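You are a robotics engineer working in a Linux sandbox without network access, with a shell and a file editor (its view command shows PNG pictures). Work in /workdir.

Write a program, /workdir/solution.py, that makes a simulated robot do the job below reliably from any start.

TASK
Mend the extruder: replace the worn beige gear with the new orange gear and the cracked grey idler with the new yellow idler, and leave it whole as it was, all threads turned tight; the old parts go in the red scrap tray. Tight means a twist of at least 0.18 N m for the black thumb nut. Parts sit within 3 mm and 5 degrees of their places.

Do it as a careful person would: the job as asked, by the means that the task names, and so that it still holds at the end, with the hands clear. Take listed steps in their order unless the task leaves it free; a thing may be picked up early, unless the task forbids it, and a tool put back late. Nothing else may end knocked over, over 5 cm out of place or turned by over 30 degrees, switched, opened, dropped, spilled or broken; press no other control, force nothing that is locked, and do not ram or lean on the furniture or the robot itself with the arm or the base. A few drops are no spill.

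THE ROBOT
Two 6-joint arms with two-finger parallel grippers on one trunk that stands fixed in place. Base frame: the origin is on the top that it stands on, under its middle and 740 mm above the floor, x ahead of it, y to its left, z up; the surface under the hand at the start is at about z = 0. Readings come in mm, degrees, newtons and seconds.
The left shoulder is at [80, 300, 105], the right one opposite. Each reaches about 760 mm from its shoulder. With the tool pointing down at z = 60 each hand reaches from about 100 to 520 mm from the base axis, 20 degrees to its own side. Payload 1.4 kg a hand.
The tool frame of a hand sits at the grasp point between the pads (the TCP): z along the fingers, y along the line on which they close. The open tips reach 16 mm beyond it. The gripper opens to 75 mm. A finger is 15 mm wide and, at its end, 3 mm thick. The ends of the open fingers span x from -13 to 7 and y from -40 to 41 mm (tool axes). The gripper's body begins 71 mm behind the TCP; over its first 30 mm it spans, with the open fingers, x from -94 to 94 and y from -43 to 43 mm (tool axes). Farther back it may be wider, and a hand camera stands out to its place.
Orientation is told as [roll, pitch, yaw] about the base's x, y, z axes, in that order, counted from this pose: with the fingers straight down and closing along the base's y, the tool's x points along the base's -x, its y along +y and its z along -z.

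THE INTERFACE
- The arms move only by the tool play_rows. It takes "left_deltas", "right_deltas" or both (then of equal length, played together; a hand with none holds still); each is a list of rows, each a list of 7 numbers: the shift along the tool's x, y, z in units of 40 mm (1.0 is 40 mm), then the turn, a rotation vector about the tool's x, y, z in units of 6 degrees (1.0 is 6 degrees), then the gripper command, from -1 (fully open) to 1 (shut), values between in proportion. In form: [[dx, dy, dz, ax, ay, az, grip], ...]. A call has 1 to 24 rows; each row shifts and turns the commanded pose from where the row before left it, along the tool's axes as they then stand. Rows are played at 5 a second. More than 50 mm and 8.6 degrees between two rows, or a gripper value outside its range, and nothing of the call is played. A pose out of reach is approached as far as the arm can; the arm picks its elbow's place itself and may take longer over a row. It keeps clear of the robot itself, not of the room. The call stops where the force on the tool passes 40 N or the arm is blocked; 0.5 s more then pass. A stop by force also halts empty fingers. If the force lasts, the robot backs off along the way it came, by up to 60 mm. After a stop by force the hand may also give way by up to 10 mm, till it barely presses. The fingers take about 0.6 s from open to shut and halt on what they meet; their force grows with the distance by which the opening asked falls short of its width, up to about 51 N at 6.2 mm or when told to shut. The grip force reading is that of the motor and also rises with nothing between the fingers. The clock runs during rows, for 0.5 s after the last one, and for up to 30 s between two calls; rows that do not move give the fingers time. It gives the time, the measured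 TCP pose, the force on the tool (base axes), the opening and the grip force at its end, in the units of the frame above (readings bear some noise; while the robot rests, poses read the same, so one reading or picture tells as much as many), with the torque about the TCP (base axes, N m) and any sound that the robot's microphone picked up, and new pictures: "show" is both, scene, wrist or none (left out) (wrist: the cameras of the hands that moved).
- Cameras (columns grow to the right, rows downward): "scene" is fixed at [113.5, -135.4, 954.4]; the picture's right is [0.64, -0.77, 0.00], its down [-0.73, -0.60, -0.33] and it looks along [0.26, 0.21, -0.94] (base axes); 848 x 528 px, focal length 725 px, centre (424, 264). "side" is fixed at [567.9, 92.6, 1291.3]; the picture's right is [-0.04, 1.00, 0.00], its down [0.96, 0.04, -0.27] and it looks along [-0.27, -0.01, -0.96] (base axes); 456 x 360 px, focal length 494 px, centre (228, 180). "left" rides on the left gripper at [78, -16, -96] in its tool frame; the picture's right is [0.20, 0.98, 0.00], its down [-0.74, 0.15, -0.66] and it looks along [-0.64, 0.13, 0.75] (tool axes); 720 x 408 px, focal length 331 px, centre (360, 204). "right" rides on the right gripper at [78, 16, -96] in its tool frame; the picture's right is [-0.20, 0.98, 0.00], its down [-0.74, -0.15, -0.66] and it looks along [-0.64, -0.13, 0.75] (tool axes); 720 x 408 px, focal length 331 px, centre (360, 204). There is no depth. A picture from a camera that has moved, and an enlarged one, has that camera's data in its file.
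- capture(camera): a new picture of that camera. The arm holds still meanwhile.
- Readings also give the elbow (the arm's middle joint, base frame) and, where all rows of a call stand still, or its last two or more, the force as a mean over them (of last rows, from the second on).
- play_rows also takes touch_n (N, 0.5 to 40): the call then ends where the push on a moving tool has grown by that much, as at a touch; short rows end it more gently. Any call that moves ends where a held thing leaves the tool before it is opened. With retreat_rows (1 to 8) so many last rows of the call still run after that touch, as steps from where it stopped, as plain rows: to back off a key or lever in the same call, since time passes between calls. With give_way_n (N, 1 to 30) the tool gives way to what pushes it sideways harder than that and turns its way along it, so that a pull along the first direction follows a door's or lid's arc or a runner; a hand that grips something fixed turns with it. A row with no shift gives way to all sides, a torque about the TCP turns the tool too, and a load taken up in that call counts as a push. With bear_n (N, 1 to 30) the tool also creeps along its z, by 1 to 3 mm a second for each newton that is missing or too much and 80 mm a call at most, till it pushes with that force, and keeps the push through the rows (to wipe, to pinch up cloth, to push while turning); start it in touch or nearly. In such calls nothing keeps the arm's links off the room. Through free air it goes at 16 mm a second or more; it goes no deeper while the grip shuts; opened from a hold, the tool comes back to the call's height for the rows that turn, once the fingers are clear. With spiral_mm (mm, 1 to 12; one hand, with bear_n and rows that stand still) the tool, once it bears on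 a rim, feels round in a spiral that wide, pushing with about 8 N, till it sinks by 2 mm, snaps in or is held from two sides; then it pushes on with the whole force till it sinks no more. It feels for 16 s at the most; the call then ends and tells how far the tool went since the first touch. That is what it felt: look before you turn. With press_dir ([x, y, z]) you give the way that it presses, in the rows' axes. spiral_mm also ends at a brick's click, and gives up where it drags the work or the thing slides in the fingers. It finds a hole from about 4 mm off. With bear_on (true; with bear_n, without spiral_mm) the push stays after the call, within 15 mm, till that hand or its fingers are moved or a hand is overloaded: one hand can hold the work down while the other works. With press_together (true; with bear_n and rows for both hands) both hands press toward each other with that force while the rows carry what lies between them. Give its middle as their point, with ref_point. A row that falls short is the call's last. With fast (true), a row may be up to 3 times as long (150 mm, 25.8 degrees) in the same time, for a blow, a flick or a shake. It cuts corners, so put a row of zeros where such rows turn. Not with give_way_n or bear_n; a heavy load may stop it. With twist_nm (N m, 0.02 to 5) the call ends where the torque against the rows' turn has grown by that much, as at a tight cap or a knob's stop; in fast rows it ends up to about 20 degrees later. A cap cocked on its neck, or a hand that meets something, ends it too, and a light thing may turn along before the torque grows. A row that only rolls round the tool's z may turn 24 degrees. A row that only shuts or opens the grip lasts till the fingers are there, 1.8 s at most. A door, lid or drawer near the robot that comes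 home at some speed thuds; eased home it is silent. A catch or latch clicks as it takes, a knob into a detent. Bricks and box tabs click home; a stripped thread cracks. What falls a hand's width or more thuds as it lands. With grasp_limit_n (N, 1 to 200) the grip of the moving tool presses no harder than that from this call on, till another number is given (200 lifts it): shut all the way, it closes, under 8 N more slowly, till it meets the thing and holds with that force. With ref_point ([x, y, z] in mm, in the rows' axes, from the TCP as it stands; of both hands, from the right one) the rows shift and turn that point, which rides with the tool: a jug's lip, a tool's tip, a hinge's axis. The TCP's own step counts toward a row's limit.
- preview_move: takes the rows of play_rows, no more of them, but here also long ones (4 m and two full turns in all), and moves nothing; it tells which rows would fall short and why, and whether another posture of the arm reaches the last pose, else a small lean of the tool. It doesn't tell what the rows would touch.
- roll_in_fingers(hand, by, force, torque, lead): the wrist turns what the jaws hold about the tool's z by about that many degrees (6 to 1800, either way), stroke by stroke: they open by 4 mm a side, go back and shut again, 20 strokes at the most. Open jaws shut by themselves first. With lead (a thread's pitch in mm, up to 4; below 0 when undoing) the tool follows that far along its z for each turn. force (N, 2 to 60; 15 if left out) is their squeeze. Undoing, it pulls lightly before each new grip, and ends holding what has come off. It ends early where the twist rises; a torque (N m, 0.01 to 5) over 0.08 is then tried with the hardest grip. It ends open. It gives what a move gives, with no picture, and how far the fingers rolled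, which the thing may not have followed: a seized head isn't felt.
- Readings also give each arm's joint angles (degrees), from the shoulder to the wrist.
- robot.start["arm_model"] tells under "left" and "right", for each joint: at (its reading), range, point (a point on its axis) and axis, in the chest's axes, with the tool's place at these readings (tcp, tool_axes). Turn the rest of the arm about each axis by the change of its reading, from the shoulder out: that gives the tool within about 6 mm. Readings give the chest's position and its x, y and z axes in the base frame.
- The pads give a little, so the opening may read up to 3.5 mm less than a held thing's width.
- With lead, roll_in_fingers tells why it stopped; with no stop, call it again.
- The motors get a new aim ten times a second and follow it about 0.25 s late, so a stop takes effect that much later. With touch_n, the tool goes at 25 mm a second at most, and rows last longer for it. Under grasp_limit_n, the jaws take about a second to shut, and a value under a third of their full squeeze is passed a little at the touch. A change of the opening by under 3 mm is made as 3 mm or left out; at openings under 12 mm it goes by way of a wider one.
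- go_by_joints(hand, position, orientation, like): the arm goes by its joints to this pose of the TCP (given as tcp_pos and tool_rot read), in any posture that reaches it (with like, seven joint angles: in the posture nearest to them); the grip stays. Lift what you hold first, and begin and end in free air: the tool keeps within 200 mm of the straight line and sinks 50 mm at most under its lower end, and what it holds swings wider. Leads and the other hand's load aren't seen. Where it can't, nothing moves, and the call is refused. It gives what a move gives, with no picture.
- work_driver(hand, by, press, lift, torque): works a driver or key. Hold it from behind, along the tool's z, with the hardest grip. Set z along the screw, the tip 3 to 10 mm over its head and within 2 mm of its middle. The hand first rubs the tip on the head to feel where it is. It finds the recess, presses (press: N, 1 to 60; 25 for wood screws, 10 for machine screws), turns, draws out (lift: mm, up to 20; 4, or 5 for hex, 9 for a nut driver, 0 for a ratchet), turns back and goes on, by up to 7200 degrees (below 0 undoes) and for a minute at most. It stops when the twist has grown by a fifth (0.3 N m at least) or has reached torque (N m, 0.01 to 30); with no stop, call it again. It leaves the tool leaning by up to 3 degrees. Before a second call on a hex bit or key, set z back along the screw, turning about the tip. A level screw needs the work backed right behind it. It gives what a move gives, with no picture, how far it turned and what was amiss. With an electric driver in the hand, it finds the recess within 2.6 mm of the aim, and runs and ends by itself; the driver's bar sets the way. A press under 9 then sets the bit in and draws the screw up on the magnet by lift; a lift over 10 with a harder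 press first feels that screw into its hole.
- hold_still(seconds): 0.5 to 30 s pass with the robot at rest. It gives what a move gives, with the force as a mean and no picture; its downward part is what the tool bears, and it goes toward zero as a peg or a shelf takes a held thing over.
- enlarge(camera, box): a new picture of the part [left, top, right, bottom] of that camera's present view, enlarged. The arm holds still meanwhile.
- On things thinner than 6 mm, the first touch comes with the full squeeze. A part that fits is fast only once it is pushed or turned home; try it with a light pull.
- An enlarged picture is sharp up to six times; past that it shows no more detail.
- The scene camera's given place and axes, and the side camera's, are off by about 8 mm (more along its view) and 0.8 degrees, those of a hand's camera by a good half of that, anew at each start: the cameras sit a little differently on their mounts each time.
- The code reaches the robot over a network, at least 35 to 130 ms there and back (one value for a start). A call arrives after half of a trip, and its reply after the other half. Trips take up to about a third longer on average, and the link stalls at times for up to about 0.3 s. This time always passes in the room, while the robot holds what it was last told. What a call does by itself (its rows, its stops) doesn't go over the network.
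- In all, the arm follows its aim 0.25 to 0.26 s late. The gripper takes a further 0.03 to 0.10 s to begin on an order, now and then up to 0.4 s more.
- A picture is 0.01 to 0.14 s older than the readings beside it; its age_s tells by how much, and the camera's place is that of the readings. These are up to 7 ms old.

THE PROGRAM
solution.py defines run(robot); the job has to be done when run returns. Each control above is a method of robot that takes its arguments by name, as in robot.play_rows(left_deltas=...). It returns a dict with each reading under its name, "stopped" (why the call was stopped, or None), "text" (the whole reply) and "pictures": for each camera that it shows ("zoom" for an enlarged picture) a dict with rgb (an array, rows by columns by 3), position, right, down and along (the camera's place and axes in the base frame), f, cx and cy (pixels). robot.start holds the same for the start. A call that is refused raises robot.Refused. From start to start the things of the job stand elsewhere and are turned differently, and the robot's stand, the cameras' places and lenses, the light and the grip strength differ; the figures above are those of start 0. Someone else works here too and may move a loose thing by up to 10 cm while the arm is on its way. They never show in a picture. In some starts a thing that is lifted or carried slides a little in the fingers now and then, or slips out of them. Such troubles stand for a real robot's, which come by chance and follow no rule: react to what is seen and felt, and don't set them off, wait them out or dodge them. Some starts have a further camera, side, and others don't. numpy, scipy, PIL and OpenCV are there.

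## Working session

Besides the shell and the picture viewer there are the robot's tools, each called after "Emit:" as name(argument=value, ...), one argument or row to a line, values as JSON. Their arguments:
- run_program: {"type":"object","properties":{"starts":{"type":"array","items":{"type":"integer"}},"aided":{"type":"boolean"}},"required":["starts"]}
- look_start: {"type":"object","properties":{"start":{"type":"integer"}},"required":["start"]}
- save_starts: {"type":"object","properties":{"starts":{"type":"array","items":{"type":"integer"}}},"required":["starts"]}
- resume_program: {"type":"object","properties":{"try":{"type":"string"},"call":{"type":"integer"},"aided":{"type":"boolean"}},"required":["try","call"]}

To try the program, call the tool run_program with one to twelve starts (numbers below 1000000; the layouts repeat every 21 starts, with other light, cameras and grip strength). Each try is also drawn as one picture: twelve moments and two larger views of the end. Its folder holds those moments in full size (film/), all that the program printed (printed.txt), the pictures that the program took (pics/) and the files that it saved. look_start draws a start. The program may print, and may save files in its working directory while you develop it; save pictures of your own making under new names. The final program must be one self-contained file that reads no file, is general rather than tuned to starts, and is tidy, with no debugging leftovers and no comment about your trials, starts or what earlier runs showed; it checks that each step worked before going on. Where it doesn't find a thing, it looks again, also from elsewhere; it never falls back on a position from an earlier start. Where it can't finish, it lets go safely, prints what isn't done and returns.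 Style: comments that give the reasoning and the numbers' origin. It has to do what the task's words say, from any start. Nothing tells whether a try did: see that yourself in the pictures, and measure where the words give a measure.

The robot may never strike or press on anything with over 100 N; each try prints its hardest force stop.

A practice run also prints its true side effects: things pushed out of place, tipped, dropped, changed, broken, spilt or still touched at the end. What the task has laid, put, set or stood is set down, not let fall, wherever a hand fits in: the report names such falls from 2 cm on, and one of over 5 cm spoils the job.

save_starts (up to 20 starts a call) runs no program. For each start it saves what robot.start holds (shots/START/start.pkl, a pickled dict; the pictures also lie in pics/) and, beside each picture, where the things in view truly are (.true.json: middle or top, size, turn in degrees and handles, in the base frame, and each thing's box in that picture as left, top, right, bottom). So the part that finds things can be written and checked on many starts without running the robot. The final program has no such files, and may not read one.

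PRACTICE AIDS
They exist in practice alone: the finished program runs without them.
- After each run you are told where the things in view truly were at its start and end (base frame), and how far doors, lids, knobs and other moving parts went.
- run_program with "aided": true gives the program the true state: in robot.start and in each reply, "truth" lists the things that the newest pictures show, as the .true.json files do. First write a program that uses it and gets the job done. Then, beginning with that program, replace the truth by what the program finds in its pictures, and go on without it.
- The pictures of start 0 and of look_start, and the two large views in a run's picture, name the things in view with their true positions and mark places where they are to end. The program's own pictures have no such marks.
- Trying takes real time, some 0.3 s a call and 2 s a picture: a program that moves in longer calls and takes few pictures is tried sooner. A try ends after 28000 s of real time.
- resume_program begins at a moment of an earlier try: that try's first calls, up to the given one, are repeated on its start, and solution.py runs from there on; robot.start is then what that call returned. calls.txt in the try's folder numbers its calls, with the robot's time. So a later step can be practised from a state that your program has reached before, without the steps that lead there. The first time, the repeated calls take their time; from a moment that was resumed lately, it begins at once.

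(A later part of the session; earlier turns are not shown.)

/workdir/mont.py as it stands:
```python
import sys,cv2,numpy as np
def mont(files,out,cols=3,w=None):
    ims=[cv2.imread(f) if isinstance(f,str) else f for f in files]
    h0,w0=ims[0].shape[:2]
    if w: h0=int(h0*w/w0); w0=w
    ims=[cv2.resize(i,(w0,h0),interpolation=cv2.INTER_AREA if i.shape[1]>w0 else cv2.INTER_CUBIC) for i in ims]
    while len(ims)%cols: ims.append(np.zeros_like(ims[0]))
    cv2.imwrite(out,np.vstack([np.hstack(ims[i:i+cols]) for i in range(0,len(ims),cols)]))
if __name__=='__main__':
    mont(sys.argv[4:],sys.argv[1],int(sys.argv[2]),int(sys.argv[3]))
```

Emit:
run_program(
  starts=[3],
  aided=true,
)

```text
start 3: the program ran to its end; ended at 58 s after 70 calls; force stops 0; side effects: ext nut is still touched; picture: runs/003_start3/film.png
truly, at the start (base frame, mm): orange gear middle [164.0, 465.0, 12.0], turned 23.0 degrees; yellow idler middle [370.0, 591.0, 6.0], turned 160.0 degrees; extruder cover middle [280.0, 320.0, 84.0], turned -90.0 degrees; black thumb nut middle [280.0, 330.0, 94.0], turned -90.0 degrees; worn beige gear middle [280.0, 330.0, 67.0], turned -90.0 degrees; cracked grey idler middle [280.0, 355.0, 73.0], turned -90.0 degrees; red scrap tray top [295.0, 172.0, 4.0], turned -90.0 degrees; black terminal plug middle [354.0, -308.0, 18.0], turned -90.0 degrees; motor pinion middle [280.0, 295.0, 60.0], turned to 0.0 degrees (shut 0.0, open 360.0); green terminal plug middle [312.0, -282.0, 18.0], turned -90.0 degrees; orange terminal plug middle [312.0, -334.0, 18.0], turned -90.0 degrees; plug holder middle [290.0, -308.0, 8.0], turned -90.0 degrees; grey relay middle [268.0, -282.0, 23.0], turned -90.0 degrees; memory stick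 middle [268.0, -334.0, 28.0], turned -90.0 degrees; extruder leaflet middle [574.0, 381.0, 133.0], turned -76.0 degrees; red scrap tray middle [295.0, 172.0, 12.0], turned -90.0 degrees
truly, at the end (base frame, mm): orange gear middle [164.0, 465.0, 12.0], turned 23.0 degrees; yellow idler middle [370.0, 591.0, 6.0], turned 160.0 degrees; extruder cover middle [280.0, 320.0, 84.0], turned -90.0 degrees; black thumb nut middle [280.0, 330.0, 94.0], turned -90.0 degrees; worn beige gear middle [280.0, 330.0, 67.0], turned -90.0 degrees; cracked grey idler middle [280.0, 355.0, 73.0], turned -90.0 degrees; red scrap tray top [295.0, 172.0, 4.0], turned -90.0 degrees; motor pinion middle [280.0, 295.0, 60.0], turned to 0.0 degrees (shut 0.0, open 360.0); black terminal plug middle [354.0, -308.0, 18.0], turned -90.0 degrees; green terminal plug middle [312.0, -282.0, 18.0], turned -90.0 degrees; orange terminal plug middle [312.0, -334.0, 18.0], turned -90.0 degrees; plug holder middle [290.0, -308.0, 8.0], turned -90.0 degrees; grey relay middle [268.0, -282.0, 23.0], turned -90.0 degrees; memory stick middle [268.0, -334.0, 28.0], turned -90.0 degrees; spares board middle [295.0, 480.0, 11.0], turned -90.0 degrees; red scrap tray middle [295.0, 172.0, 12.0], turned -90.0 degrees
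truly, parts that move: motor pinion turns from 0 (shut) to 360 (open) degrees: 0 at the start, 0 to 0 on the way, 0 at the end
 101.9, 72.9, 89.4, -5.8] None
step2 -1 t 42.9 cmd [290. 330. 145.] err [ 20.5  -1.7 -35.8] [-0.7  0.9  0.1] F [-2.3, -0.9, -3.2] q [-5.9, 6.2, 0.0, 101.8, 73.0, 89.4, -5.8] None
step2 -1 t 43.7 cmd [290. 330. 144.] err [ 20.6  -1.7 -34.9] [-0.7  0.9  0.1] F [-1.4, -0.8, -1.5] q [-5.9, 6.2, 0.0, 101.8, 72.9, 89.4, -5.8] None
step2 -1 t 44.4 cmd [290. 330. 143.] err [ 20.7  -1.5 -33.9] [-0.7  0.9  0.2] F [0.5, -0.6, -1.6] q [-6.0, 6.2, 0.0, 101.9, 72.9, 89.4, -5.8] None
step2 -1 t 45.2 cmd [290. 330. 142.] err [ 20.7  -1.5 -32.9] [-0.7  0.9  0.2] F [1.1, -0.2, -0.6] q [-6.0, 6.2, 0.0, 101.9, 72.9, 89.4, -5.8] None
step2 -1 t 45.9 cmd [290. 330. 141.] err [ 20.8  -1.6 -32. ] [-0.7  0.9  0.1] F [1.9, 0.4, 0.5] q [-5.9, 6.2, 0.0, 101.9, 72.8, 89.4, -5.8] None
step2 -1 t 46.7 cmd [290. 330. 140.] err [ 21.1  -1.6 -31.1] [-0.7  0.8  0.1] F [3.2, -0.4, 1.7] q [-5.9, 6.2, 0.0, 101.9, 72.8, 89.4, -5.8] None
step2 -1 t 47.4 cmd [290. 330. 139.] err [ 21.6  -1.3 -30.3] [-0.7  0.7  0.1] F [3.0, 0.6, 1.8] q [-5.9, 6.2, 0.0, 101.9, 72.7, 89.4, -5.8] None
step2 -1 t 48.2 cmd [290. 330. 138.] err [ 22.4  -1.1 -29.6] [-0.7  0.5  0.1] F [2.8, -0.5, 1.4] q [-5.9, 6.2, 0.0, 101.9, 72.4, 89.4, -5.8] None
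step2 -1 t 48.9 cmd [290. 330. 137.] err [ 23.   -1.  -29.1] [-0.7  0.3  0.1] F [3.7, 0.1, 2.4] q [-6.0, 6.2, 0.0, 102.0, 72.2, 89.4, -5.8] None
step2 -1 t 49.7 cmd [290. 330. 136.] err [ 23.   -1.4 -29.3] [-0.7  0.3  0.1] F [3.4, 0.1, 2.6] q [-5.9, 6.2, 0.0, 102.2, 71.9, 89.4, -5.8] None
step2 1 t 50.4 cmd [290. 330. 137.] err [ 23.2  -1.4 -30.3] [-0.7  0.3  0.1] F [3.2, -0.8, 0.9] q [-5.9, 6.2, 0.0, 102.2, 71.9, 89.4, -5.8] None
step2 1 t 51.2 cmd [290. 330. 138.] err [ 23.2  -1.4 -31.3] [-0.7  0.3  0.1] F [2.9, -0.2, 1.7] q [-5.9, 6.2, 0.0, 102.2, 71.9, 89.4, -5.8] None
step2 1 t 51.9 cmd [290. 330. 139.] err [ 23.1  -1.5 -32.3] [-0.7  0.3  0.1] F [1.8, 0.1, 0.9] q [-5.9, 6.2, 0.0, 102.2, 71.9, 89.4, -5.8] None
step2 1 t 52.7 cmd [290. 330. 140.] err [ 23.   -1.3 -33.2] [-0.7  0.3  0.1] F [0.5, -0.2, -0.8] q [-5.9, 6.2, 0.0, 102.2, 71.9, 89.4, -5.8] None
y-45 t 54.6 cmd [280. 330. 140.] err [ 25.5  -0.7 -32.2] [-0.7  0.1  2.2] F [4.8, 0.8, 2.4] q [-0.3, 1.5, 0.0, 106.9, 71.7, 89.3, -43.1] None
y-90 t 56.7 cmd [280. 330. 140.] err [ 25.6  -0.7 -31.8] [-0.8  0.2  1.9] F [4.7, 0.4, 1.7] q [2.9, -5.1, 0.0, 113.1, 72.1, 89.2, -85.3] None
shut t 58.5 cmd [280. 330. 140.] err [  3.   -1.4 -33. ] [-0.9  5.3  1.5] F [-1.4, 0.3, 1.3] q [3.0, -5.4, 0.0, 113.9, 76.7, 88.8, -85.6] None
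```

```bash
cd /workdir; head -70 runs/003_start3/printed.txt | cut -c1-400; ls runs/003_start3 runs/003_start3/pics
```

```text
/workdir/runs/003_start3 ['.link', 'solution.py', 'printed.txt', 'pics'] True ['Refused', '__class__', '__copy__', '__deepcopy__', '__delattr__', '__dict__', '__dir__', '__doc__', '__eq__', '__firstlineno__', '__format__', '__ge__', '__getattr__', '__getattribute__', '__getstate__', '__gt__', '__hash__', '__init__', '__init_subclass__', '__le__', '__lt__', '__module__', '__ne__', '__new__', '__red
zero t 0.8 cmd [397.3 294.1 113.4] err [0. 0. 0.] [0. 0. 0.] F [0.5, -0.2, -0.3] q [0.5, 25.1, 0.0, 76.6, 78.9, 89.2, 0.7] None
time: 0.8
left_tcp_pos: [397.3, 294.1, 113.4]
left_tool_rot: [-0.8, 0.6, 0.2]
left_force: [0.5, -0.2, -0.3]
left_mean force: [-0.15, -0.25, 0.26]
left_ft_torque: [0.0, 0.03, -0.01]
left_gripper_width: 75.0
left_grasp_force: 0.1
left_joint angles: [0.5, 25.1, 0.0, 76.6, 78.9, 89.2, 0.7]
left_elbow: [192.1, 299.2, 344.0]
right_tcp_pos: [398.1, -294.7, 121.4]
right_tool_rot: [0.5, 1.3, -0.5]
right_force: [0.3, -0.3, -0.6]
right_mean force: [-0.21, 0.11, 0.07]
right_ft_torque: [0.0, -0.04, 0.02]
right_gripper_width: 75.0
right_grasp_force: 0.1
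right_joint angles: [0.5, 26.0, 0.0, 73.6, 81.6, 89.5, 0.9]
right_elbow: [196.0, -299.0, 342.1]
left joints allow a turn about the tool's z of: [120.0, -120.0]
chest position: [-0.0, 0.1, 105.1]
chest axes: [[1.0, 0.0, 0.0], [0.0, 1.0, 0.0], [0.0, 0.0, 1.0]]
zero t 1.5 cmd [397.3 294.1 113.4] err [0. 0. 0.] [0. 0. 0.] F [0.7, -0.8, 0.2] q [0.5, 25.1, 0.0, 76.6, 78.9, 89.2, 0.7] None
up t 2.9 cmd [330. 294. 200.] err [ 26.2  -0.2 -36.5] [-0.7  0.8  0.1] F [2.4, -0.3, -0.5] q [0.7, 16.6, 0.0, 76.9, 87.3, 89.3, 0.8] None
time: 2.9
left_tcp_pos: [356.2, 293.8, 163.5]
left_tool_rot: [-0.7, 0.8, 0.1]
left_force: [2.4, -0.3, -0.5]
left_ft_torque: [-0.04, -0.08, -0.02]
left_gripper_width: 75.0
left_grasp_force: 0.2
left_joint angles: [0.7, 16.6, 0.0, 76.9, 87.3, 89.3, 0.8]
left_elbow: [154.8, 299.0, 357.9]
left hand out of reach, approached as far as the arm can: row 4 (row 4: joint 4 at its end (1 is at the shoulder); short by 16.0 mm and 0.0 degrees)
right_tcp_pos: [398.2, -294.6, 121.4]
right_tool_rot: [0.5, 1.3, -0.5]
right_force: [0.1, 0.0, 0.4]
right_ft_torque: [0.02, 0.01, 0.02]
right_gripper_width: 75.0
right_grasp_force: 0.1
right_joint angles: [0.5, 26.0, 0.0, 73.6, 81.6, 89.5, 0.9]
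right_elbow: [196.0, -299.0, 342.1]
left joints allow a turn about the tool's z of: [120.0, -120.0]
chest position: [-0.0, 0.1, 105.1]
chest axes: [[1.0, 0.0, 0.0], [0.0, 1.0, 0.0], [0.0, 0.0, 1.0]]
zero t 3.6 cmd [330. 294. 200.] err [ 26.1   0.  -36.5] [-0.7  0.8  0.1] F [4.0, 0.4, -1.2] q [0.7, 16.6, 0.0, 76.9, 87.3, 89.3, 0.7] None
zero t 5.4 cmd [330. 294. 200.] err [ 26.1   0.  -36.5] [-0.7  0.8  0.1] F [3.6, 0.5, -0.2] q [0.7, 16.6, 0.0, 76.9, 87.3, 89.3, 0.7] None
over t 6.3 cmd [300. 330. 200.] err [ 23.9  -2.8 -31.6] [-0.7  0.9  1.1] F [6.2, -0.1, 3.4] q [-5.6, 9.6, 0.0, 84.4, 86.9, 89.4, -4.5] None
over t 7.5 cmd [290. 330. 140.] err [ 18.8  -2.2 -32. ] [-0.9  2.2  0.3] F [6.7, 0.4, 1.8] q [-5.8, 6.9, 0.0, 101.5, 73.8, 89.4, -5.5] None
step0 1 t 8.3 cmd [291. 330. 140.] err [ 22.   -1.9 -31.9] [-0.7  0.9  0.3] F [4.4, -0.5, 1.9] q [-5.8, 6.8, 0.0, 101.5, 72.8, 89.4, -5.5] None
step0 1 t 9.0 cmd [292. 330. 140.] err [ 21.1  -1.8 -31.9] [-0.7  0.9  0.3] F [2.9, -1.1, 0.6] q [-5.8, 6.8, 0.0, 101.4, 72.8, 89.4, -5.6] None
step0 1 t 9.8 cmd [293. 330. 140.] err [ 20.1  -1.9 -31.9] [-0.7  0.9  0.3] F [2.6, -0.7, -0.1] q [-5.8, 6.8, 0.0, 101.4, 72.8, 89.4, -5.5] None
step0 1 t 10.5 cmd [294. 330. 140.] err [ 19.1  -1.9 -31.9] [-0.7  1.   0.3] F [0.0, -0.6, -0.1] q [-5.8, 6.8, 0.0, 101.4, 72.8, 89.4, -5.5] None
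step0 1 t 11.3 cmd [295. 330. 140.] err [ 18.2  -2.  -31.9] [-0.7  1.   0.2] F [-2.1, -0.6, -1.4] q [-5.8, 6.8, 0.0, 101.4, 72.8, 89.4, -5.5] None
step0 1 t 12.0 cmd [296. 330. 140.] err [ 17.2  -2.  -31.9] [-0.7  1.   0.2] F [-2.5, -0.7, -1.0] q [-5.8, 6.8, 0.0, 101.4, 72.8, 89.4, -5.5] None
step0 -1 t 12.8 cmd [295. 330. 140.] err [ 18.2  -2.  -31.9] [-0.7  1.   0.2] F [-3.1, 0.1, -1.0] q [-5.8, 6.8, 0.0, 101.4, 72.8, 89.4, -5.5] None
step0 -1 t 13.5 cmd [294. 330. 140.] err [ 19.1  -2.  -31.9] [-0.7  1.   0.2] F [0.5, -0.9, -0.3] q [-5.8, 6.8, 0.0, 101.4, 72.8, 89.4, -5.5] None
step0 -1 t 14.3 cmd [293. 330. 140.] err [ 20.1  -1.9 -31.9] [-0.7  0.9  0.3] F [1.4, -0.7, -0.3] q [-5.8, 6.8, 0.0, 101.4, 72.8, 89.4, -5.5] None
step0 -1 t 15.0 cmd [292. 330. 140.] err [ 21.1  -1.9 -31.9] [-0.7  0.9  0.3] F [2.2, -0.4, 0.9] q [-5.8, 6.8, 0.0, 101.4, 72.8, 89.4, -5.5] None
step0 -1 t 15.8 cmd [291. 330. 140.] err [ 22.1  -1.9 -32. ] [-0.7  0.9  0.3] F [4.7, -0.7, 1.6] q [-5.8, 6.8, 0.0, 101.4, 72.8, 89.4, -5.5] None
step0 -1 t 16.5 cmd [290. 330. 140.] err [ 23.1  -1.8 -32. ] [-0.7  0.9  0.3] F [6.7, -1.1, 3.1] q [-5.8, 6.8, 0.0, 101.5, 72.7, 89.4, -5.5] None
step0 -1 t 17.3 cmd [289. 330. 140.] err [ 23.8  -1.7 -32.3] [-0.7  1.   0.2] F [6.1, -0.2, 1.8] q [-5.8, 6.7, 0.0, 101.6, 72.7, 89.4, -5.6] None
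step0 -1 t 18.0 cmd [288. 330. 140.] err [ 24.   -1.6 -31.6] [-0.7  0.8  0.2] F [5.9, -0.1, 2.1] q [-5.9, 6.4, 0.0, 101.7, 72.7, 89.4, -5.6] None
step0 -1 t 18.8 cmd [287. 330. 140.] err [ 23.5  -1.9 -32.3] [-0.7  0.9  0.2] F [6.8, -0.1, 3.1] q [-5.8, 6.3, 0.0, 102.1, 72.7, 89.4, -5.6] None
step0 -1 t 19.5 cmd [286. 330. 140.] err [ 24.   -1.9 -32.4] [-0.7  1.   0.2] F [5.6, -0.1, 2.1] q [-5.8, 6.2, 0.0, 102.2, 72.7, 89.4, -5.6] None
step0 1 t 20.3 cmd [287. 330. 140.] err [ 23.   -1.9 -32.4] [-0.7  1.   0.2] F [5.8, 0.2, 1.8] q [-5.8, 6.2, 0.0, 102.2, 72.7, 89.4, -5.6] None
step0 1 t 21.0 cmd [288. 330. 140.] err [ 22.2  -1.9 -32.4] [-0.7  0.9  0.2] F [4.2, -0.5, 1.2] q [-5.8, 6.2, 0.0, 102.2, 72.7, 89.4, -5.6] None
step0 1 t 21.8 cmd [289. 330. 140.] err [ 21.3  -1.9 -32.4] [-0.7  0.9  0.2] F [3.2, -0.8, 0.3] q [-5.9, 6.2, 0.0, 102.2, 72.7, 89.4, -5.6] None
runs/003_start3:
calls.txt
film
film.png
log.pkl
pics
printed.txt
solution.py

runs/003_start3/pics:
000_left.json
000_left.png
000_right.json
000_right.png
000_scene.json
000_scene.png
000_side.json
000_side.png
003_left.json
003_left.png
007_left.json
007_left.png
008_left.json
008_left.png
078_left.json
078_left.png
079_left.json
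079_left.png
080_left.json
080_left.png
080_scene.json
080_scene.png
```

View /workdir/runs/003_start3/film.png

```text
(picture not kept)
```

```bash
cd /workdir; cat > k0.py <<'E'
import numpy as np,pickle
from scipy.spatial.transform import Rotation as Rot
np.set_printoptions(suppress=True,precision=2,linewidth=170)
D=np.diag([-1.,1,-1])
def rpy(r,p,y): return Rot.from_euler('xyz',[r,p,y],degrees=True).as_matrix()@D
S=pickle.load(open('shots/3/start.pkl','rb'))
m=S['arm_model']['left']; I=[0,1,3,4,5,6]
at=np.array(m['at'])[I];P=np.array(m['point'])[I]+S['chest position'];A=np.array(m['axis'])[I]
A/=np.linalg.norm(A,axis=1)[:,None]
def fk(q):
    R=np.eye(3);t=np.zeros(3)
    for i in range(6):
        r=Rot.from_rotvec(A[i]*(q[i]-at[i]),degrees=True).as_matrix()
        t=t+R@(P[i]-r@P[i]);R=R@r
    return R@(np.array(m['tcp'])+S['chest position'])+t,R@np.array(m['tool_axes']).T
L=pickle.load(open('runs/003_start3/log.pkl','rb'))
for tag,p,R,r in L[:8]+L[-4:]:
    q=np.array(r['left_joint angles'])[I]
    pp,RR=fk(q)
    print(tag,pp-r['left_tcp_pos'],Rot.from_matrix(RR@rpy(*r['left_tool_rot']).T).as_rotvec(degrees=True))
    if r['pictures']:
        c=r['pictures']['left'];Rc=np.array([c['right'],c['down'],c['along']]).T;Rt=rpy(*r['left_tool_rot'])
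        print('   cam',Rt.T@(c['position']-np.array(r['left_tcp_pos'])),(Rt.T@Rc).T.round(4).tolist(),c['f'],c['age_s'])
print(L[-1][3].keys())
for s in range(20):
    S=pickle.load(open(f'shots/{s}/start.pkl','rb'));r=S
    c=r['pictures']['left'];Rc=np.array([c['right'],c['down'],c['along']]).T;Rt=rpy(*r['left_tool_rot'])
    print(s,Rt.T@(c['position']-np.array(r['left_tcp_pos'])),(Rt.T@Rc).T[2].round(3),c['f'],S['chest position'],S['arm_model']['left']['point'][0],S['pictures']['side']['position'])
E
python3 k0.py; python3 mont.py v/m1.png 2 720 runs/003_start3/pics/0{03,07,08,78,79,80}_left.png
```

```text
zero [0.21 0.22 0.05] [ 0.01  0.01 -0.  ]
zero [0.21 0.22 0.05] [ 0.01  0.01 -0.  ]
up [ 0.02  0.06 -0.1 ] [ 0.01  0.01 -0.  ]
   cam [ 77.68 -15.75 -96.54] [[0.2021, 0.9793, -0.0011], [-0.739, 0.1517, -0.6565], [-0.6427, 0.1335, 0.7544]] 330.9 0.097
zero [ 0.12 -0.06 -0.1 ] [ 0.01  0.01 -0.1 ]
zero [ 0.12 -0.06 -0.1 ] [ 0.01  0.01 -0.1 ]
over [-0.35  0.49  0.17] [ 0.04 -0.05 -0.  ]
   cam [ 78.02 -15.72 -96.6 ] [[0.2015, 0.9795, -0.0013], [-0.7389, 0.1511, -0.6566], [-0.6429, 0.1332, 0.7542]] 330.9 0.113
over [-0.19  0.07  0.32] [ 0.1  -0.07 -0.01]
   cam [ 77.86 -15.94 -96.94] [[0.202, 0.9794, -0.0023], [-0.7381, 0.1508, -0.6576], [-0.6436, 0.1345, 0.7534]] 330.9 0.11
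step0 1 [-0.24  0.19 -0.26] [ 0.    0.14 -0.  ]
step2 1 [0.27 0.32 0.26] [ 0.08 -0.06 -0.  ]
y-45 [0.18 0.16 0.22] [ 0.02 -0.02  0.  ]
   cam [ 77.66 -15.77 -97.18] [[0.2017, 0.9794, -0.0019], [-0.7401, 0.1511, -0.6553], [-0.6415, 0.1335, 0.7553]] 330.9 0.095
y-90 [ 0.35 -0.05  0.33] [ 0.02 -0.03 -0.1 ]
   cam [ 77.91 -15.72 -96.84] [[0.2014, 0.9795, 0.0001], [-0.7396, 0.1522, -0.6556], [-0.6422, 0.1321, 0.7551]] 330.9 0.095
shut [0.22 0.26 0.21] [ 0.01 -0.02 -0.01]
   cam [ 77.94 -15.66 -97.07] [[0.2014, 0.9794, -0.0002], [-0.7399, 0.1521, -0.6553], [-0.6418, 0.1322, 0.7555]] 330.9 0.095
dict_keys(['stopped', 'text', 'time', 'left_tcp_pos', 'left_tool_rot', 'left_force', 'left_mean force', 'left_ft_torque', 'left_gripper_width', 'left_grasp_force', 'left_joint angles', 'left_elbow', 'right_tcp_pos', 'right_tool_rot', 'right_force', 'right_mean force', 'right_ft_torque', 'right_gripper_width', 'right_grasp_force', 'right_joint angles', 'right_elbow', "left joints allow a turn about the tool's z of", 'chest position', 'chest axes', 'truth', 'pictures'])
0 [ 77.79 -15.85 -96.64] [-0.64  0.13  0.75] 330.9 [0.1, 0.0, 105.1] [60.0, 300.0, -40.9] [ 567.9   92.6 1291.3]
1 [ 77.78 -15.99 -96.68] [-0.64  0.13  0.75] 330.9 [0.0, 0.1, 105.0] [60.0, 300.0, -40.9] [ 221.2 -136.1 1033.3]
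2 [ 77.75 -15.78 -96.62] [-0.64  0.13  0.76] 330.9 [0.2, 0.0, 105.0] [60.0, 300.0, -40.9] [  77.7 -237.7  987.7]
3 [ 77.67 -15.68 -96.68] [-0.64  0.13  0.76] 330.9 [-0.0, 0.1, 105.1] [60.0, 300.0, -40.9] [ 413.4  427.6 1086.5]
4 [ 77.64 -15.69 -96.75] [-0.64  0.13  0.75] 330.9 [0.1, 0.3, 105.0] [60.0, 300.0, -40.9] [-217.5  986.6 1106.1]
5 [ 77.64 -16.05 -96.9 ] [-0.64  0.13  0.75] 330.9 [-0.1, 0.0, 105.3] [60.0, 300.0, -40.9] [  63.6  -47.4 1001.1]
6 [ 77.67 -15.72 -96.91] [-0.64  0.13  0.75] 330.9 [-0.1, -0.2, 104.9] [60.0, 300.0, -40.9] [ 466.8  420.7 1065.9]
7 [ 77.89 -15.98 -96.86] [-0.65  0.13  0.75] 330.9 [0.1, 0.1, 104.9] [60.0, 300.0, -40.9] [ 61.5 -51.4 988.6]
8 [ 77.84 -15.78 -96.74] [-0.64  0.13  0.75] 330.9 [-0.2, -0.1, 105.0] [60.0, 300.0, -40.9] [-21.5 -40.1 999.1]
9 [ 77.84 -15.92 -97.12] [-0.64  0.13  0.76] 330.9 [-0.0, 0.0, 105.0] [60.0, 300.0, -40.9] [ 213.5 -134.  1106. ]
10 [ 77.47 -15.82 -96.91] [-0.64  0.13  0.75] 330.9 [0.1, -0.4, 105.0] [60.0, 300.0, -40.9] [-135.1  -70.1 1013.1]
11 [ 77.64 -15.65 -96.8 ] [-0.64  0.13  0.75] 330.9 [-0.1, 0.2, 104.9] [60.0, 300.0, -40.9] [ -67.9  433.7 1334.6]
12 [ 77.47 -15.52 -96.9 ] [-0.64  0.13  0.75] 330.9 [-0.1, 0.2, 105.3] [60.0, 300.0, -40.9] [ 70.  113.5 994.8]
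13 [ 77.99 -15.88 -96.76] [-0.64  0.13  0.76] 330.9 [0.0, -0.1, 105.0] [60.0, 300.0, -40.9] [  72.3 -177.2  995.3]
14 [ 77.6  -16.12 -96.84] [-0.64  0.14  0.76] 330.9 [0.1, 0.0, 105.1] [60.0, 300.0, -40.9] [-167.6 -175.3 1317.1]
15 [ 77.59 -16.15 -96.84] [-0.64  0.14  0.75] 330.9 [-0.1, 0.0, 104.9] [60.0, 300.0, -40.9] [-374.  -758.9 1012.4]
16 [ 77.46 -15.45 -96.65] [-0.64  0.13  0.76] 330.9 [-0.0, -0.1, 104.9] [60.0, 300.0, -40.9] [  43.1  -33.7 1039.1]
17 [ 77.61 -15.85 -96.37] [-0.64  0.13  0.75] 330.9 [-0.2, -0.1, 105.2] [60.0, 300.0, -40.9] [ 129.5 -375.  1415.5]
18 [ 77.64 -15.92 -96.87] [-0.65  0.13  0.75] 330.9 [-0.2, -0.0, 104.8] [60.0, 300.0, -40.9] [-90.7 -20.7 944.1]
19 [ 77.84 -15.81 -96.48] [-0.64  0.14  0.75] 330.9 [0.0, -0.0, 105.2] [60.0, 300.0, -40.9] [ -37.5 -135.9 1024.6]
```

View /workdir/v/m1.png

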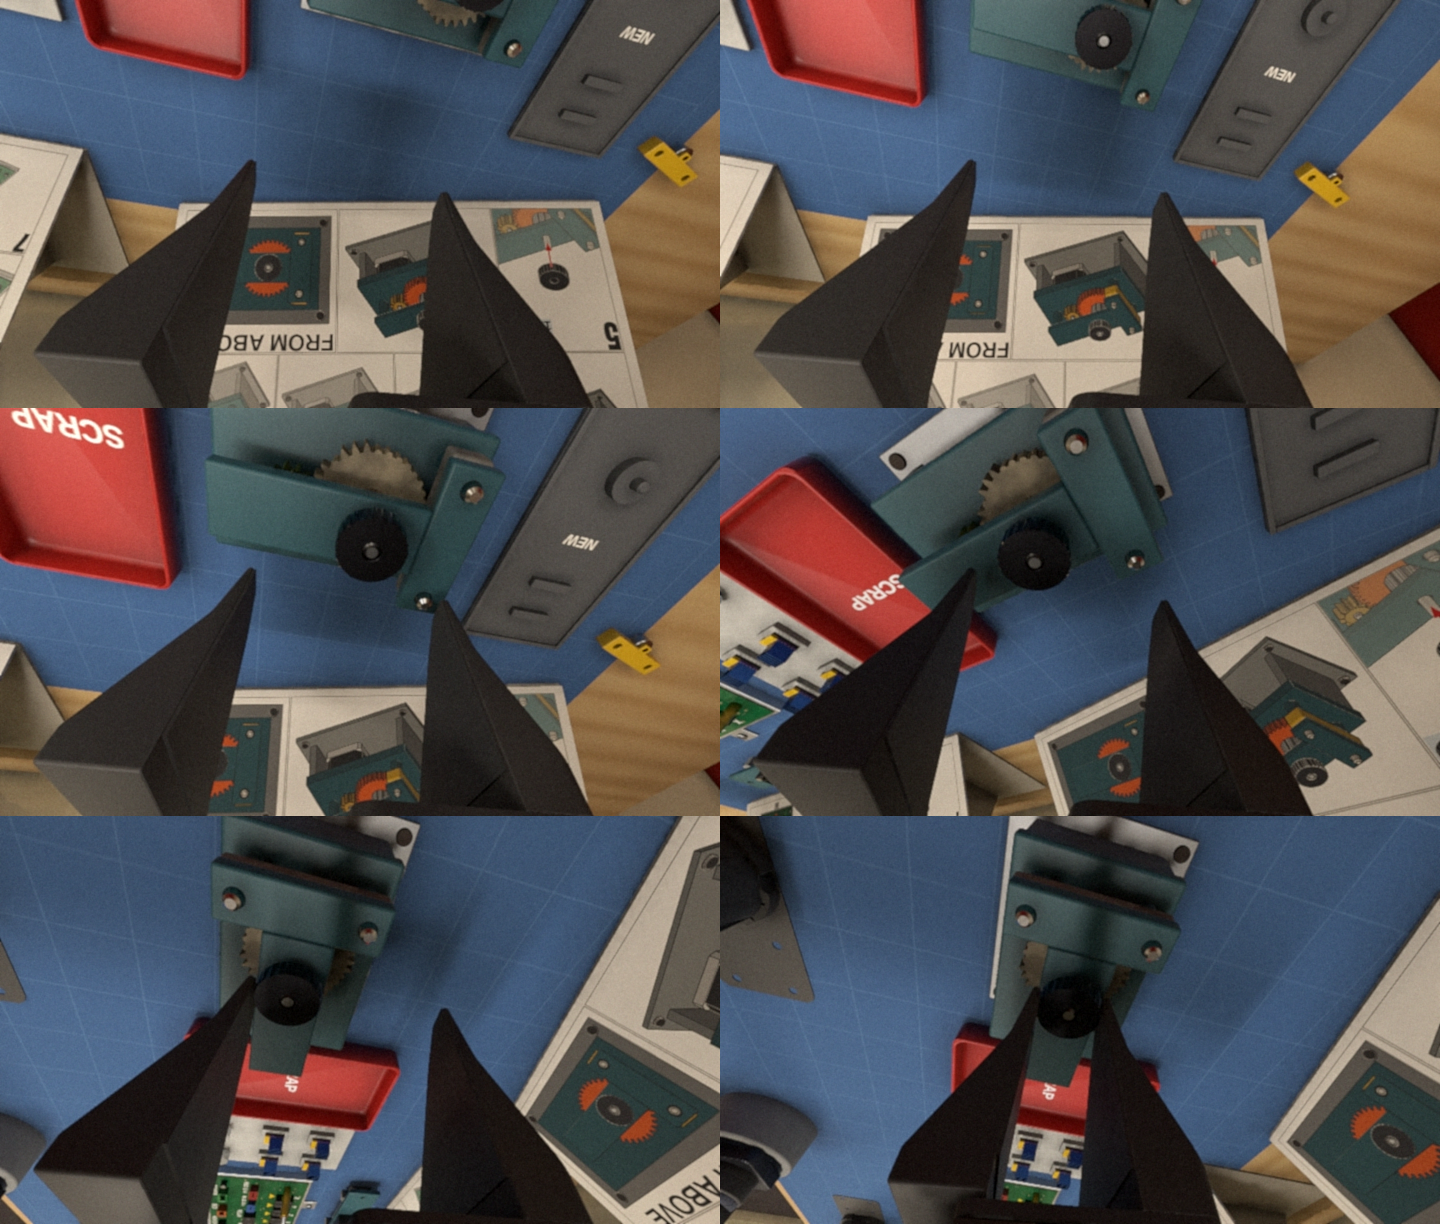

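```bash
cd /workdir; mkdir -p src
cat > src/geo.py <<'E'
import numpy as np
import cv2
from scipy.spatial.transform import Rotation

def rotvec(v):
    return cv2.Rodrigues(np.radians(np.asarray(v, float)))[0]

def turn_of(R):
    return Rotation.from_matrix(R[:3, :3]).as_rotvec(degrees=True)

def pose(p=(0, 0, 0), R=np.eye(3)):
    T = np.eye(4)
    T[:3, :3], T[:3, 3] = R, p
    return T

def inv(T):
    return pose(-T[:3, :3].T @ T[:3, 3], T[:3, :3].T)

def apply(T, p):
    return np.asarray(p, float) @ T[:3, :3].T + T[:3, 3]

DOWN = np.diag([-1.0, 1.0, -1.0])

def tool_axes(roll, pitch, yaw):
    return Rotation.from_euler('xyz', [roll, pitch, yaw], degrees=True).as_matrix() @ DOWN

JOINTS = [0, 1, 3, 4, 5, 6]

class Chain:
    def __init__(self, start):
        m = start['arm_model']['left']
        chest = np.array(start['chest position'])
        self.at = np.array(m['at'])[JOINTS]
        self.lo, self.hi = np.array(m['range'])[JOINTS].T
        self.points = np.array(m['point'])[JOINTS] + chest
        axes = np.array(m['axis'])[JOINTS]
        self.axes = axes / np.linalg.norm(axes, axis=1)[:, None]
        self.tool = pose(m['tcp'] + chest, Rotation.from_matrix(np.array(m['tool_axes']).T).as_matrix())

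    def frames(self, q):
        T, points, axes = np.eye(4), [], []
        for p, a, d in zip(self.points, self.axes, q - self.at):
            points.append(apply(T, p))
            axes.append(T[:3, :3] @ a)
            R = rotvec(a * d)
            T = T @ pose(p - R @ p, R)
        return T @ self.tool, np.array(points), np.array(axes)

    def fk(self, q):
        return self.frames(q)[0]

    def jacobian(self, q):
        T, points, axes = self.frames(q)
        return T, np.vstack([np.radians(np.cross(axes, T[:3, 3] - points)).T, axes.T])

    def ik(self, T, q):
        q = np.array(q, float)
        for _ in range(40):
            now, J = self.jacobian(q)
            e = np.r_[T[:3, 3] - now[:3, 3], turn_of(T[:3, :3] @ now[:3, :3].T)]
            if np.abs(e).max() < 0.002:
                return q
            step = np.linalg.solve(J.T @ J + 1e-4 * np.eye(6), J.T @ e)
            q += step * min(1.0, 20 / np.abs(step).max())
        return None

    def margin(self, q):
        return -99.0 if q is None else min((q - self.lo).min(), (self.hi - q).min())
E
cat > src/exp1.py <<'E'
import pickle
def run(robot):
    ch=Chain(robot.start)
    T={t['name']:t for t in robot.start['truth']}
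    n=np.array(T['black thumb nut']['centre']); n[2]=0
    st={'T':pose(robot.start['left_tcp_pos'],tool_axes(*robot.start['left_tool_rot'])),'q':ch.at.copy()}
    log=[]
    def go(G,tag,show=None,grip=-1,still=2):
        C=st['T']
        rv=turn_of(C[:3,:3].T@G[:3,:3]); d=G[:3,3]-C[:3,3]
        k=int(max(1,np.ceil(np.linalg.norm(d)/25),np.ceil(np.linalg.norm(rv)/7)))
        rows=[];q=st['q']
        for i in range(k):
            rows.append(list(C[:3,:3].T@d/k/40)+list(rv/k/6)+[grip]); C=pose(C[:3,3]+d/k,C[:3,:3]@rotvec(rv/k))
            q=ch.ik(C,q)
            if ch.margin(q)<2: print('skip',tag,q); return False
        rows+=[[0]*6+[grip]]*still
        st['T']=C;st['q']=q
        kw={'show':show} if show else {}
        r=robot.play_rows(left_deltas=rows[:24],**kw)
        if 'reach' in r['text'] or r['stopped']: print(r['text'])
        qm=np.array(r['left_joint angles'])[JOINTS]
        log.append((tag,C,q,r)); return True
    def zoom(cam,box,tag):
        r=robot.enlarge(camera=cam,box=box); log.append((tag,None,None,r))
    print(robot.preview_move(left_deltas=[[0,0,0,0,0,0,-1]])['text'])
    print(robot.preview_move(left_deltas=[[0,0,-3,0,0,0,-1]])['text'])
    go(pose([397,294,145],tool_axes(0,0,0)),'up')
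    for yaw,pitch,off in [(0,0,(0,0,140)),(0,-20,(-10,0,170)),(-45,0,(-10,0,140)),(-90,0,(0,0,140)),(-90,0,(0,30,135)),(-90,0,(0,-30,135)),(-90,0,(0,0,150)),(-40,0,(0,0,140)),(0,0,(-30,0,135)),(45,0,(0,0,140)),(90,0,(0,0,140)),(0,0,(0,0,140))]:
        if go(pose(n+off,tool_axes(0,pitch,yaw)),f'view{yaw}','wrist'):
            zoom('left',[200,0,560,204],'z')
    # joint play test
    q0=st['q'].copy()
    for j in range(6):
        for a in [2,1.5,1,0.5,0,-0.5,-1,-1.5,-2,-1,0,0.5,1,0]:
            q=q0.copy();q[j]+=a
            go(ch.fk(q),f'j{j}')
    go(pose(n+[0,150,135],tool_axes(0,0,0)),'away')
    c=robot.start['pictures']['scene']
    for yaw,g in [(0,-1),(45,-1),(-45,-1),(-45,1),(45,1)]:
        go(pose(n+[0,150,135],tool_axes(0,0,yaw)),'f','wrist',grip=g,still=5)
        d=st['T'][:3,3]+[0,0,50]-c['position']; z=d@c['along'];u,v,s=c['cx']+c['f']*(d@c['right'])/z, c['cy']+c['f']*(d@c['down'])/z, c['f']/z*90
        zoom('scene',[int(u-s*1.6),int(v-s),int(u+s*1.6),int(v+s)],'finger')
    pickle.dump((robot.start,log),open('log.pkl','wb'))
E
cat src/geo.py src/exp1.py > solution.py
```

```text
(no output)
```

Emit:
run_program(
  starts=[3,6],
  aided=true,
)

```text
start 3: the program ran to its end; ended at 143 s after 122 calls; force stops 0; side effects: none; picture: runs/004_start3/film.png
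truly, at the start (base frame, mm): orange gear middle [164.0, 465.0, 12.0], turned 23.0 degrees; yellow idler middle [370.0, 591.0, 6.0], turned 160.0 degrees; extruder cover middle [280.0, 320.0, 84.0], turned -90.0 degrees; black thumb nut middle [280.0, 330.0, 94.0], turned -90.0 degrees; worn beige gear middle [280.0, 330.0, 67.0], turned -90.0 degrees; cracked grey idler middle [280.0, 355.0, 73.0], turned -90.0 degrees; red scrap tray top [295.0, 172.0, 4.0], turned -90.0 degrees; black terminal plug middle [354.0, -308.0, 18.0], turned -90.0 degrees; motor pinion middle [280.0, 295.0, 60.0], turned to 0.0 degrees (shut 0.0, open 360.0); green terminal plug middle [312.0, -282.0, 18.0], turned -90.0 degrees; orange terminal plug middle [312.0, -334.0, 18.0], turned -90.0 degrees; plug holder middle [290.0, -308.0, 8.0], turned -90.0 degrees; grey relay middle [268.0, -282.0, 23.0], turned -90.0 degrees; memory stick middle [268.0, -334.0, 28.0], turned -90.0 degrees; extruder leaflet middle [574.0, 381.0, 133.0], turned -76.0 degrees; red scrap tray middle [295.0, 172.0, 12.0], turned -90.0 degrees
truly, at the end (base frame, mm): orange gear middle [164.0, 465.0, 12.0], turned 23.0 degrees; yellow idler middle [370.0, 591.0, 6.0], turned 160.0 degrees; extruder cover middle [280.0, 320.0, 84.0], turned -90.0 degrees; black thumb nut middle [280.0, 330.0, 94.0], turned -90.0 degrees; worn beige gear middle [280.0, 330.0, 67.0], turned -90.0 degrees; cracked grey idler middle [280.0, 355.0, 73.0], turned -90.0 degrees; red scrap tray top [295.0, 172.0, 4.0], turned -90.0 degrees; black terminal plug middle [354.0, -308.0, 18.0], turned -90.0 degrees; spares board middle [295.0, 480.0, 11.0], turned -90.0 degrees; green terminal plug middle [312.0, -282.0, 18.0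], turned -90.0 degrees; orange terminal plug middle [312.0, -334.0, 18.0], turned -90.0 degrees; plug holder middle [290.0, -308.0, 8.0], turned -90.0 degrees; grey relay middle [268.0, -282.0, 23.0], turned -90.0 degrees; memory stick middle [268.0, -334.0, 28.0], turned -90.0 degrees; fan bridge middle [425.0, -130.0, 23.0], turned -90.0 degrees; red fuse middle [228.0, -282.0, 16.0], turned -90.0 degrees
truly, parts that move: motor pinion turns from 0 (shut) to 360 (open) degrees: 0 at the start, 0 to 0 on the way, 0 at the end
every row is in reach
left hand would fall short: row 1 (row 1: joint 4 at its end (1 is at the shoulder); short by 82.0 mm and 0.0 degrees; no clear posture reaches the last pose from here; it does with the tool turned by [21.0, -21.0, 0.0] degrees about the base axes)

start 6: the program ran to its end; ended at 145 s after 122 calls; force stops 0; side effects: none; picture: runs/004_start6/film.png
truly, at the start (base frame, mm): orange gear middle [181.0, 498.0, 19.0], turned -18.0 degrees; yellow idler middle [419.0, 384.0, 6.0], turned 80.0 degrees; extruder cover middle [280.0, 320.0, 84.0], turned -90.0 degrees; black thumb nut middle [280.0, 330.0, 94.0], turned -90.0 degrees; worn beige gear middle [280.0, 330.0, 67.0], turned -90.0 degrees; cracked grey idler middle [280.0, 355.0, 73.0], turned -90.0 degrees; red scrap tray top [295.0, 172.0, 4.0], turned -90.0 degrees; black terminal plug middle [354.0, -308.0, 18.0], turned -90.0 degrees; motor pinion middle [280.0, 295.0, 60.0], turned to 0.0 degrees (shut 0.0, open 360.0); green terminal plug middle [312.0, -282.0, 18.0], turned -90.0 degrees; orange terminal plug middle [312.0, -334.0, 18.0], turned -90.0 degrees; plug holder middle [290.0, -308.0, 8.0], turned -90.0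 degrees; grey relay middle [268.0, -282.0, 23.0], turned -90.0 degrees; memory stick middle [268.0, -334.0, 28.0], turned -90.0 degrees; red scrap tray middle [295.0, 172.0, 12.0], turned -90.0 degrees; fan bridge middle [425.0, -130.0, 23.0], turned -90.0 degrees
truly, at the end (base frame, mm): orange gear middle [181.0, 498.0, 19.0], turned -18.0 degrees; yellow idler middle [419.0, 384.0, 6.0], turned 80.0 degrees; extruder cover middle [280.0, 320.0, 84.0], turned -90.0 degrees; black thumb nut middle [280.0, 330.0, 94.0], turned -90.0 degrees; worn beige gear middle [280.0, 330.0, 67.0], turned -90.0 degrees; cracked grey idler middle [280.0, 355.0, 73.0], turned -90.0 degrees; red scrap tray top [295.0, 172.0, 4.0], turned -90.0 degrees; black terminal plug middle [354.0, -308.0, 18.0], turned -90.0 degrees; green terminal plug middle [312.0, -282.0, 18.0], turned -90.0 degrees; spares board middle [282.0, 509.0, 11.0], turned -90.0 degrees; orange terminal plug middle [312.0, -334.0, 18.0], turned -90.0 degrees; plug holder middle [290.0, -308.0, 8.0], turned -90.0 degrees; grey relay middle [268.0, -282.0, 23.0], turned -90.0 degrees; memory stick middle [268.0, -334.0, 28.0], turned -90.0 degrees; fan bridge middle [425.0, -130.0, 23.0], turned -90.0 degrees; motor pinion middle [280.0, 295.0, 60.0], turned to 0.0 degrees (shut 0.0, open 360.0)
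truly, parts that move: motor pinion turns from 0 (shut) to 360 (open) degrees: 0 at the start, 0 to 0 on the way, 0 at the end
every row is in reach
left hand would fall short: row 1 (row 1: joint 4 at its end (1 is at the shoulder); short by 84.0 mm and 0.0 degrees; no clear posture reaches the last pose from here; it does with the tool turned by [21.0, -21.0, 0.0] degrees about the base axes)
```

```bash
cd /workdir; cat > k1.py <<'E'
import sys,pickle; sys.path.insert(0,'src')
from geo import *
import matplotlib; matplotlib.use('Agg'); import matplotlib.pyplot as plt
np.set_printoptions(suppress=True,precision=2,linewidth=170)
fig,ax=plt.subplots(2,6,figsize=(18,6))
for k,s in enumerate([3,6]):
    S,L=pickle.load(open(f'runs/004_start{s}/log.pkl','rb'))
    ch=Chain(S)
    for tag,C,q,r in L:
        if C is None or tag[0]=='j': continue
        qm=np.array(r['left_joint angles'])[JOINTS]
        _,J=ch.jacobian(qm); J=J.copy(); J[:3]*=180/np.pi/1000
        tau=J.T@np.r_[r['left_force'],r['left_ft_torque']]
        print(tag,q,qm-q,tau)
    for j in range(6):
        d=np.array([(q[j],np.array(r['left_joint angles'])[JOINTS][j]) for tag,C,q,r in L if tag==f'j{j}'])
        ax[k,j].plot(d[:,0],d[:,1]-d[:,0],'.-');ax[k,j].grid()
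plt.savefig('v/p.png',dpi=70)
E
python3 k1.py; ls runs/004_start3/pics | grep png | tr '\n' ' '
```

```text
000_left.png 000_right.png 000_scene.png 000_side.png 004_left.png 005_zoom.png 006_left.png 008_zoom.png 009_left.png 010_zoom.png 011_left.png 013_zoom.png 014_left.png 015_zoom.png 016_left.png 017_zoom.png 018_left.png 019_zoom.png 020_left.png 022_zoom.png 023_left.png 024_zoom.png 025_left.png 026_zoom.png 027_left.png 029_zoom.png 030_left.png 031_zoom.png 134_left.png 135_zoom.png 136_left.png 138_zoom.png 139_left.png 140_zoom.png 141_left.png 142_zoom.png 143_left.png 145_zoom.png Traceback (most recent call last):
  File "/workdir/k1.py", line 3, in <module>
    import matplotlib; matplotlib.use('Agg'); import matplotlib.pyplot as plt
    ^^^^^^^^^^^^^^^^^
ModuleNotFoundError: No module named 'matplotlib'
```

```bash
cd /workdir; cat > k1.py <<'E'
import sys,pickle; sys.path.insert(0,'src')
from geo import *
np.set_printoptions(suppress=True,precision=2,linewidth=170)
for k,s in enumerate([3,6]):
    S,L=pickle.load(open(f'runs/004_start{s}/log.pkl','rb'))
    ch=Chain(S)
    for tag,C,q,r in L[:26]:
        if C is None or tag[0]=='j': continue
        qm=np.array(r['left_joint angles'])[JOINTS]
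        _,J=ch.jacobian(qm); J=J.copy(); J[:3]*=180/np.pi/1000
        tau=J.T@np.r_[r['left_force'],r['left_ft_torque']]
        print(tag,q.round(0),qm-q,tau)
    for j in range(6):
        d=np.array([(q[j],np.array(r['left_joint angles'])[JOINTS][j]) for tag,C,q,r in L if tag==f'j{j}'])
        print(j,d[:,1]-d[-1,0])
E
python3 k1.py; pip list 2>/dev/null | head -40; which gcc g++ cc; python3 mont.py v/m1.png 2 848 runs/004_start3/pics/1{35,38,40,42,45}_zoom.png runs/004_start3/pics/141_left.png
```

```text
up [ 1. 25. 69. 86. 90.  1.] [-0.22  0.05  0.8  -0.34 -0.7  -0.12] [-0.34  1.11  1.8   0.91  0.11 -0.09]
view0 [ -6.  -1. 103.  79.  90.  -6.] [ 0.26  0.87 -1.07  0.8  -0.6   0.66] [ 0.28 -0.29 -1.58 -0.93 -0.29  0.09]
view0 [ -9. -21. 111.  70.  87.  -8.] [ 0.34  0.76 -1.1   1.03  0.78  0.61] [ 0.42 -0.32 -1.29 -0.7  -0.28  0.1 ]
view-45 [  0.  -7. 108.  79.  90. -45.] [-0.2  -0.19  0.58 -0.19 -0.59  0.7 ] [-0.34  0.48  1.7   0.81 -0.08  0.17]
view-90 [  4. -11. 111.  80.  90. -86.] [-0.27  0.82 -0.89 -0.43 -0.59  0.63] [-0.04 -0.54 -1.47 -0.82  0.14 -0.1 ]
view-90 [ -4. -11. 112.  79.  90. -94.] [ 0.43  0.85 -0.85  0.7  -0.49  0.73] [ 0.53 -0.34 -1.69 -1.08 -0.26 -0.14]
view-90 [ 11. -10. 112.  79.  90. -79.] [-0.34  0.02 -0.18  0.87 -0.49 -0.54] [-0.29 -0.21 -0.24  0.15  0.16 -0.04]
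view-90 [  4. -11. 109.  82.  90. -86.] [ 0.13  0.64  0.64 -0.37 -0.39  0.53] [ 0.17  0.57  1.    0.17 -0.43  0.1 ]
view-40 [ -0.  -4. 105.  79.  90. -40.] [ 0.16 -0.53  0.65  0.87 -0.4  -0.54] [ 0.07  0.37  1.8   1.22 -0.22  0.1 ]
view0 [ -7.  -8. 110.  78.  90.  -7.] [ 0.38  0.98 -1.07  0.89 -0.3  -0.62] [-0.01 -0.18 -1.4  -0.83 -0.02 -0.03]
view45 [-14.  -3. 104.  79.  90.  31.] [ 0.16 -0.46  0.72  0.34 -0.4  -0.74] [ 0.25  0.77  2.12  0.94  0.02 -0.14]
view90 [-19.  -9. 109.  79.  90.  71.] [ 0.48  0.76 -0.99 -0.37 -0.3  -0.22] [-0.16 -0.33 -1.62 -1.14 -0.13  0.14]
view0 [ -6.  -1. 103.  79.  90.  -6.] [-0.24 -0.33  0.43  0.5  -0.4   0.86] [-0.22  0.33  1.71  1.11  0.04  0.06]
0 [ 1.76  1.56  1.46  0.86  0.36 -0.24 -0.54 -1.24 -1.54 -1.24 -0.24  0.06  0.76  0.36]
1 [ 1.27  1.27  1.27  1.27  0.97  0.47  0.27 -1.03 -1.43 -1.33 -0.73 -0.13  0.57  0.47]
2 [ 1.13  1.13  1.13  1.13  0.93  0.13 -0.17 -0.67 -1.57 -1.47 -0.87 -0.57  0.13  0.03]
3 [ 1.7  1.6  1.5  1.4  0.6  0.4 -0.3 -0.4 -1.2 -1.1 -0.4  0.2  0.7  0.5]
4 [ 1.5  1.4  1.4  1.3  1.1  0.4 -0.2 -0.7 -1.  -0.9 -0.7 -0.3  0.4  0.2]
5 [ 1.66  1.66  1.66  0.96  0.96  0.56 -0.34 -0.74 -1.64 -1.54 -0.34  0.06  0.76  0.66]
up [ 1. 25. 69. 86. 90.  1.] [-0.17 -0.09  0.9  -0.41 -0.5  -0.06] [-0.09  0.93  1.65  0.93 -0.01 -0.07]
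view0 [ -7.  -1. 102.  79.  90.  -7.] [ 0.33  0.62 -0.59  0.56 -0.3   0.74] [ 0.21 -0.39 -1.45 -0.77 -0.24  0.07]
view0 [ -9. -21. 111.  70.  87.  -8.] [ 0.53  0.4  -0.51  0.6   0.72  0.61] [ 0.31 -0.45 -1.66 -0.91 -0.22  0.13]
view-45 [  0.  -7. 107.  79.  90. -45.] [-0.41 -0.54  0.97 -0.33 -0.6   0.4 ] [-0.38  0.56  1.79  0.83 -0.02  0.15]
view-90 [  4. -11. 111.  80.  90. -86.] [-0.28  0.46 -0.5  -0.56 -0.5   0.93] [-0.27 -0.37 -1.56 -1.02  0.31 -0.09]
view-90 [ -4. -11. 112.  79.  90. -94.] [ 0.22  0.49 -0.86  0.57 -0.4   0.72] [ 0.69 -0.59 -1.71 -0.85 -0.3  -0.13]
view-90 [ 11. -10. 112.  79.  90. -79.] [-0.35 -0.23 -0.21  0.63 -0.5  -0.64] [-0.11 -0.13 -0.16  0.07  0.14 -0.06]
view-90 [  4. -11. 109.  82.  90. -86.] [ 0.22  0.38  0.72 -0.51 -0.4   0.53] [ 0.2   0.59  1.05  0.19 -0.46  0.12]
view-40 [ -0.  -4. 105.  79.  90. -40.] [ 0.44 -0.57  1.14  0.53 -0.3  -0.45] [-0.02  0.5   1.83  1.09 -0.21  0.12]
view0 [ -7.  -8. 110.  78.  90.  -7.] [ 0.16  0.63 -0.59  0.55 -0.3  -0.84] [ 0.42 -0.19 -1.4  -0.86 -0.28 -0.03]
view45 [-14.  -3. 104.  79.  90.  31.] [ 0.42 -0.71  1.11 -0.1  -0.2  -0.57] [ 0.24  0.63  2.05  1.07 -0.   -0.15]
view90 [-19.  -9. 109.  79.  90.  71.] [ 0.44  0.81 -0.71 -0.5  -0.2  -0.56] [ 0.05 -0.12 -1.41 -1.18 -0.21  0.14]
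view0 [ -7.  -1. 102.  79.  90.  -7.] [-0.37 -0.68  0.91  0.16 -0.3   0.84] [-0.3   0.52  1.88  1.05  0.13  0.04]
0 [ 1.63  1.53  1.33  0.93  0.43 -0.07 -0.47 -1.07 -1.47 -1.07 -0.37  0.13  0.73  0.33]
1 [ 1.12  1.12  1.12  1.12  0.62  0.62  0.12 -0.48 -1.18 -1.08 -0.68 -0.18  0.42  0.42]
2 [ 1.61  1.61  1.61  1.51  0.61  0.61 -0.39 -0.49 -1.09 -1.09 -0.39 -0.29  0.51  0.41]
3 [ 1.36  1.36  1.26  0.86  0.46  0.06 -0.34 -1.04 -1.54 -1.34 -0.74  0.06  0.66  0.46]
4 [ 1.2  1.3  1.2  1.   0.7  0.3 -0.5 -0.5 -1.3 -1.2 -0.4 -0.3  0.5  0.4]
5 [ 1.84  1.84  1.64  1.34  0.94  0.34 -0.06 -0.56 -1.16 -1.06 -0.56 -0.26  0.54  0.54]which: no gcc in (/usr/local/sbin:/usr/local/bin:/usr/sbin:/usr/bin:/sbin:/bin)
which: no g++ in (/usr/local/sbin:/usr/local/bin:/usr/sbin:/usr/bin:/sbin:/bin)
which: no cc in (/usr/local/sbin:/usr/local/bin:/usr/sbin:/usr/bin:/sbin:/bin)
```

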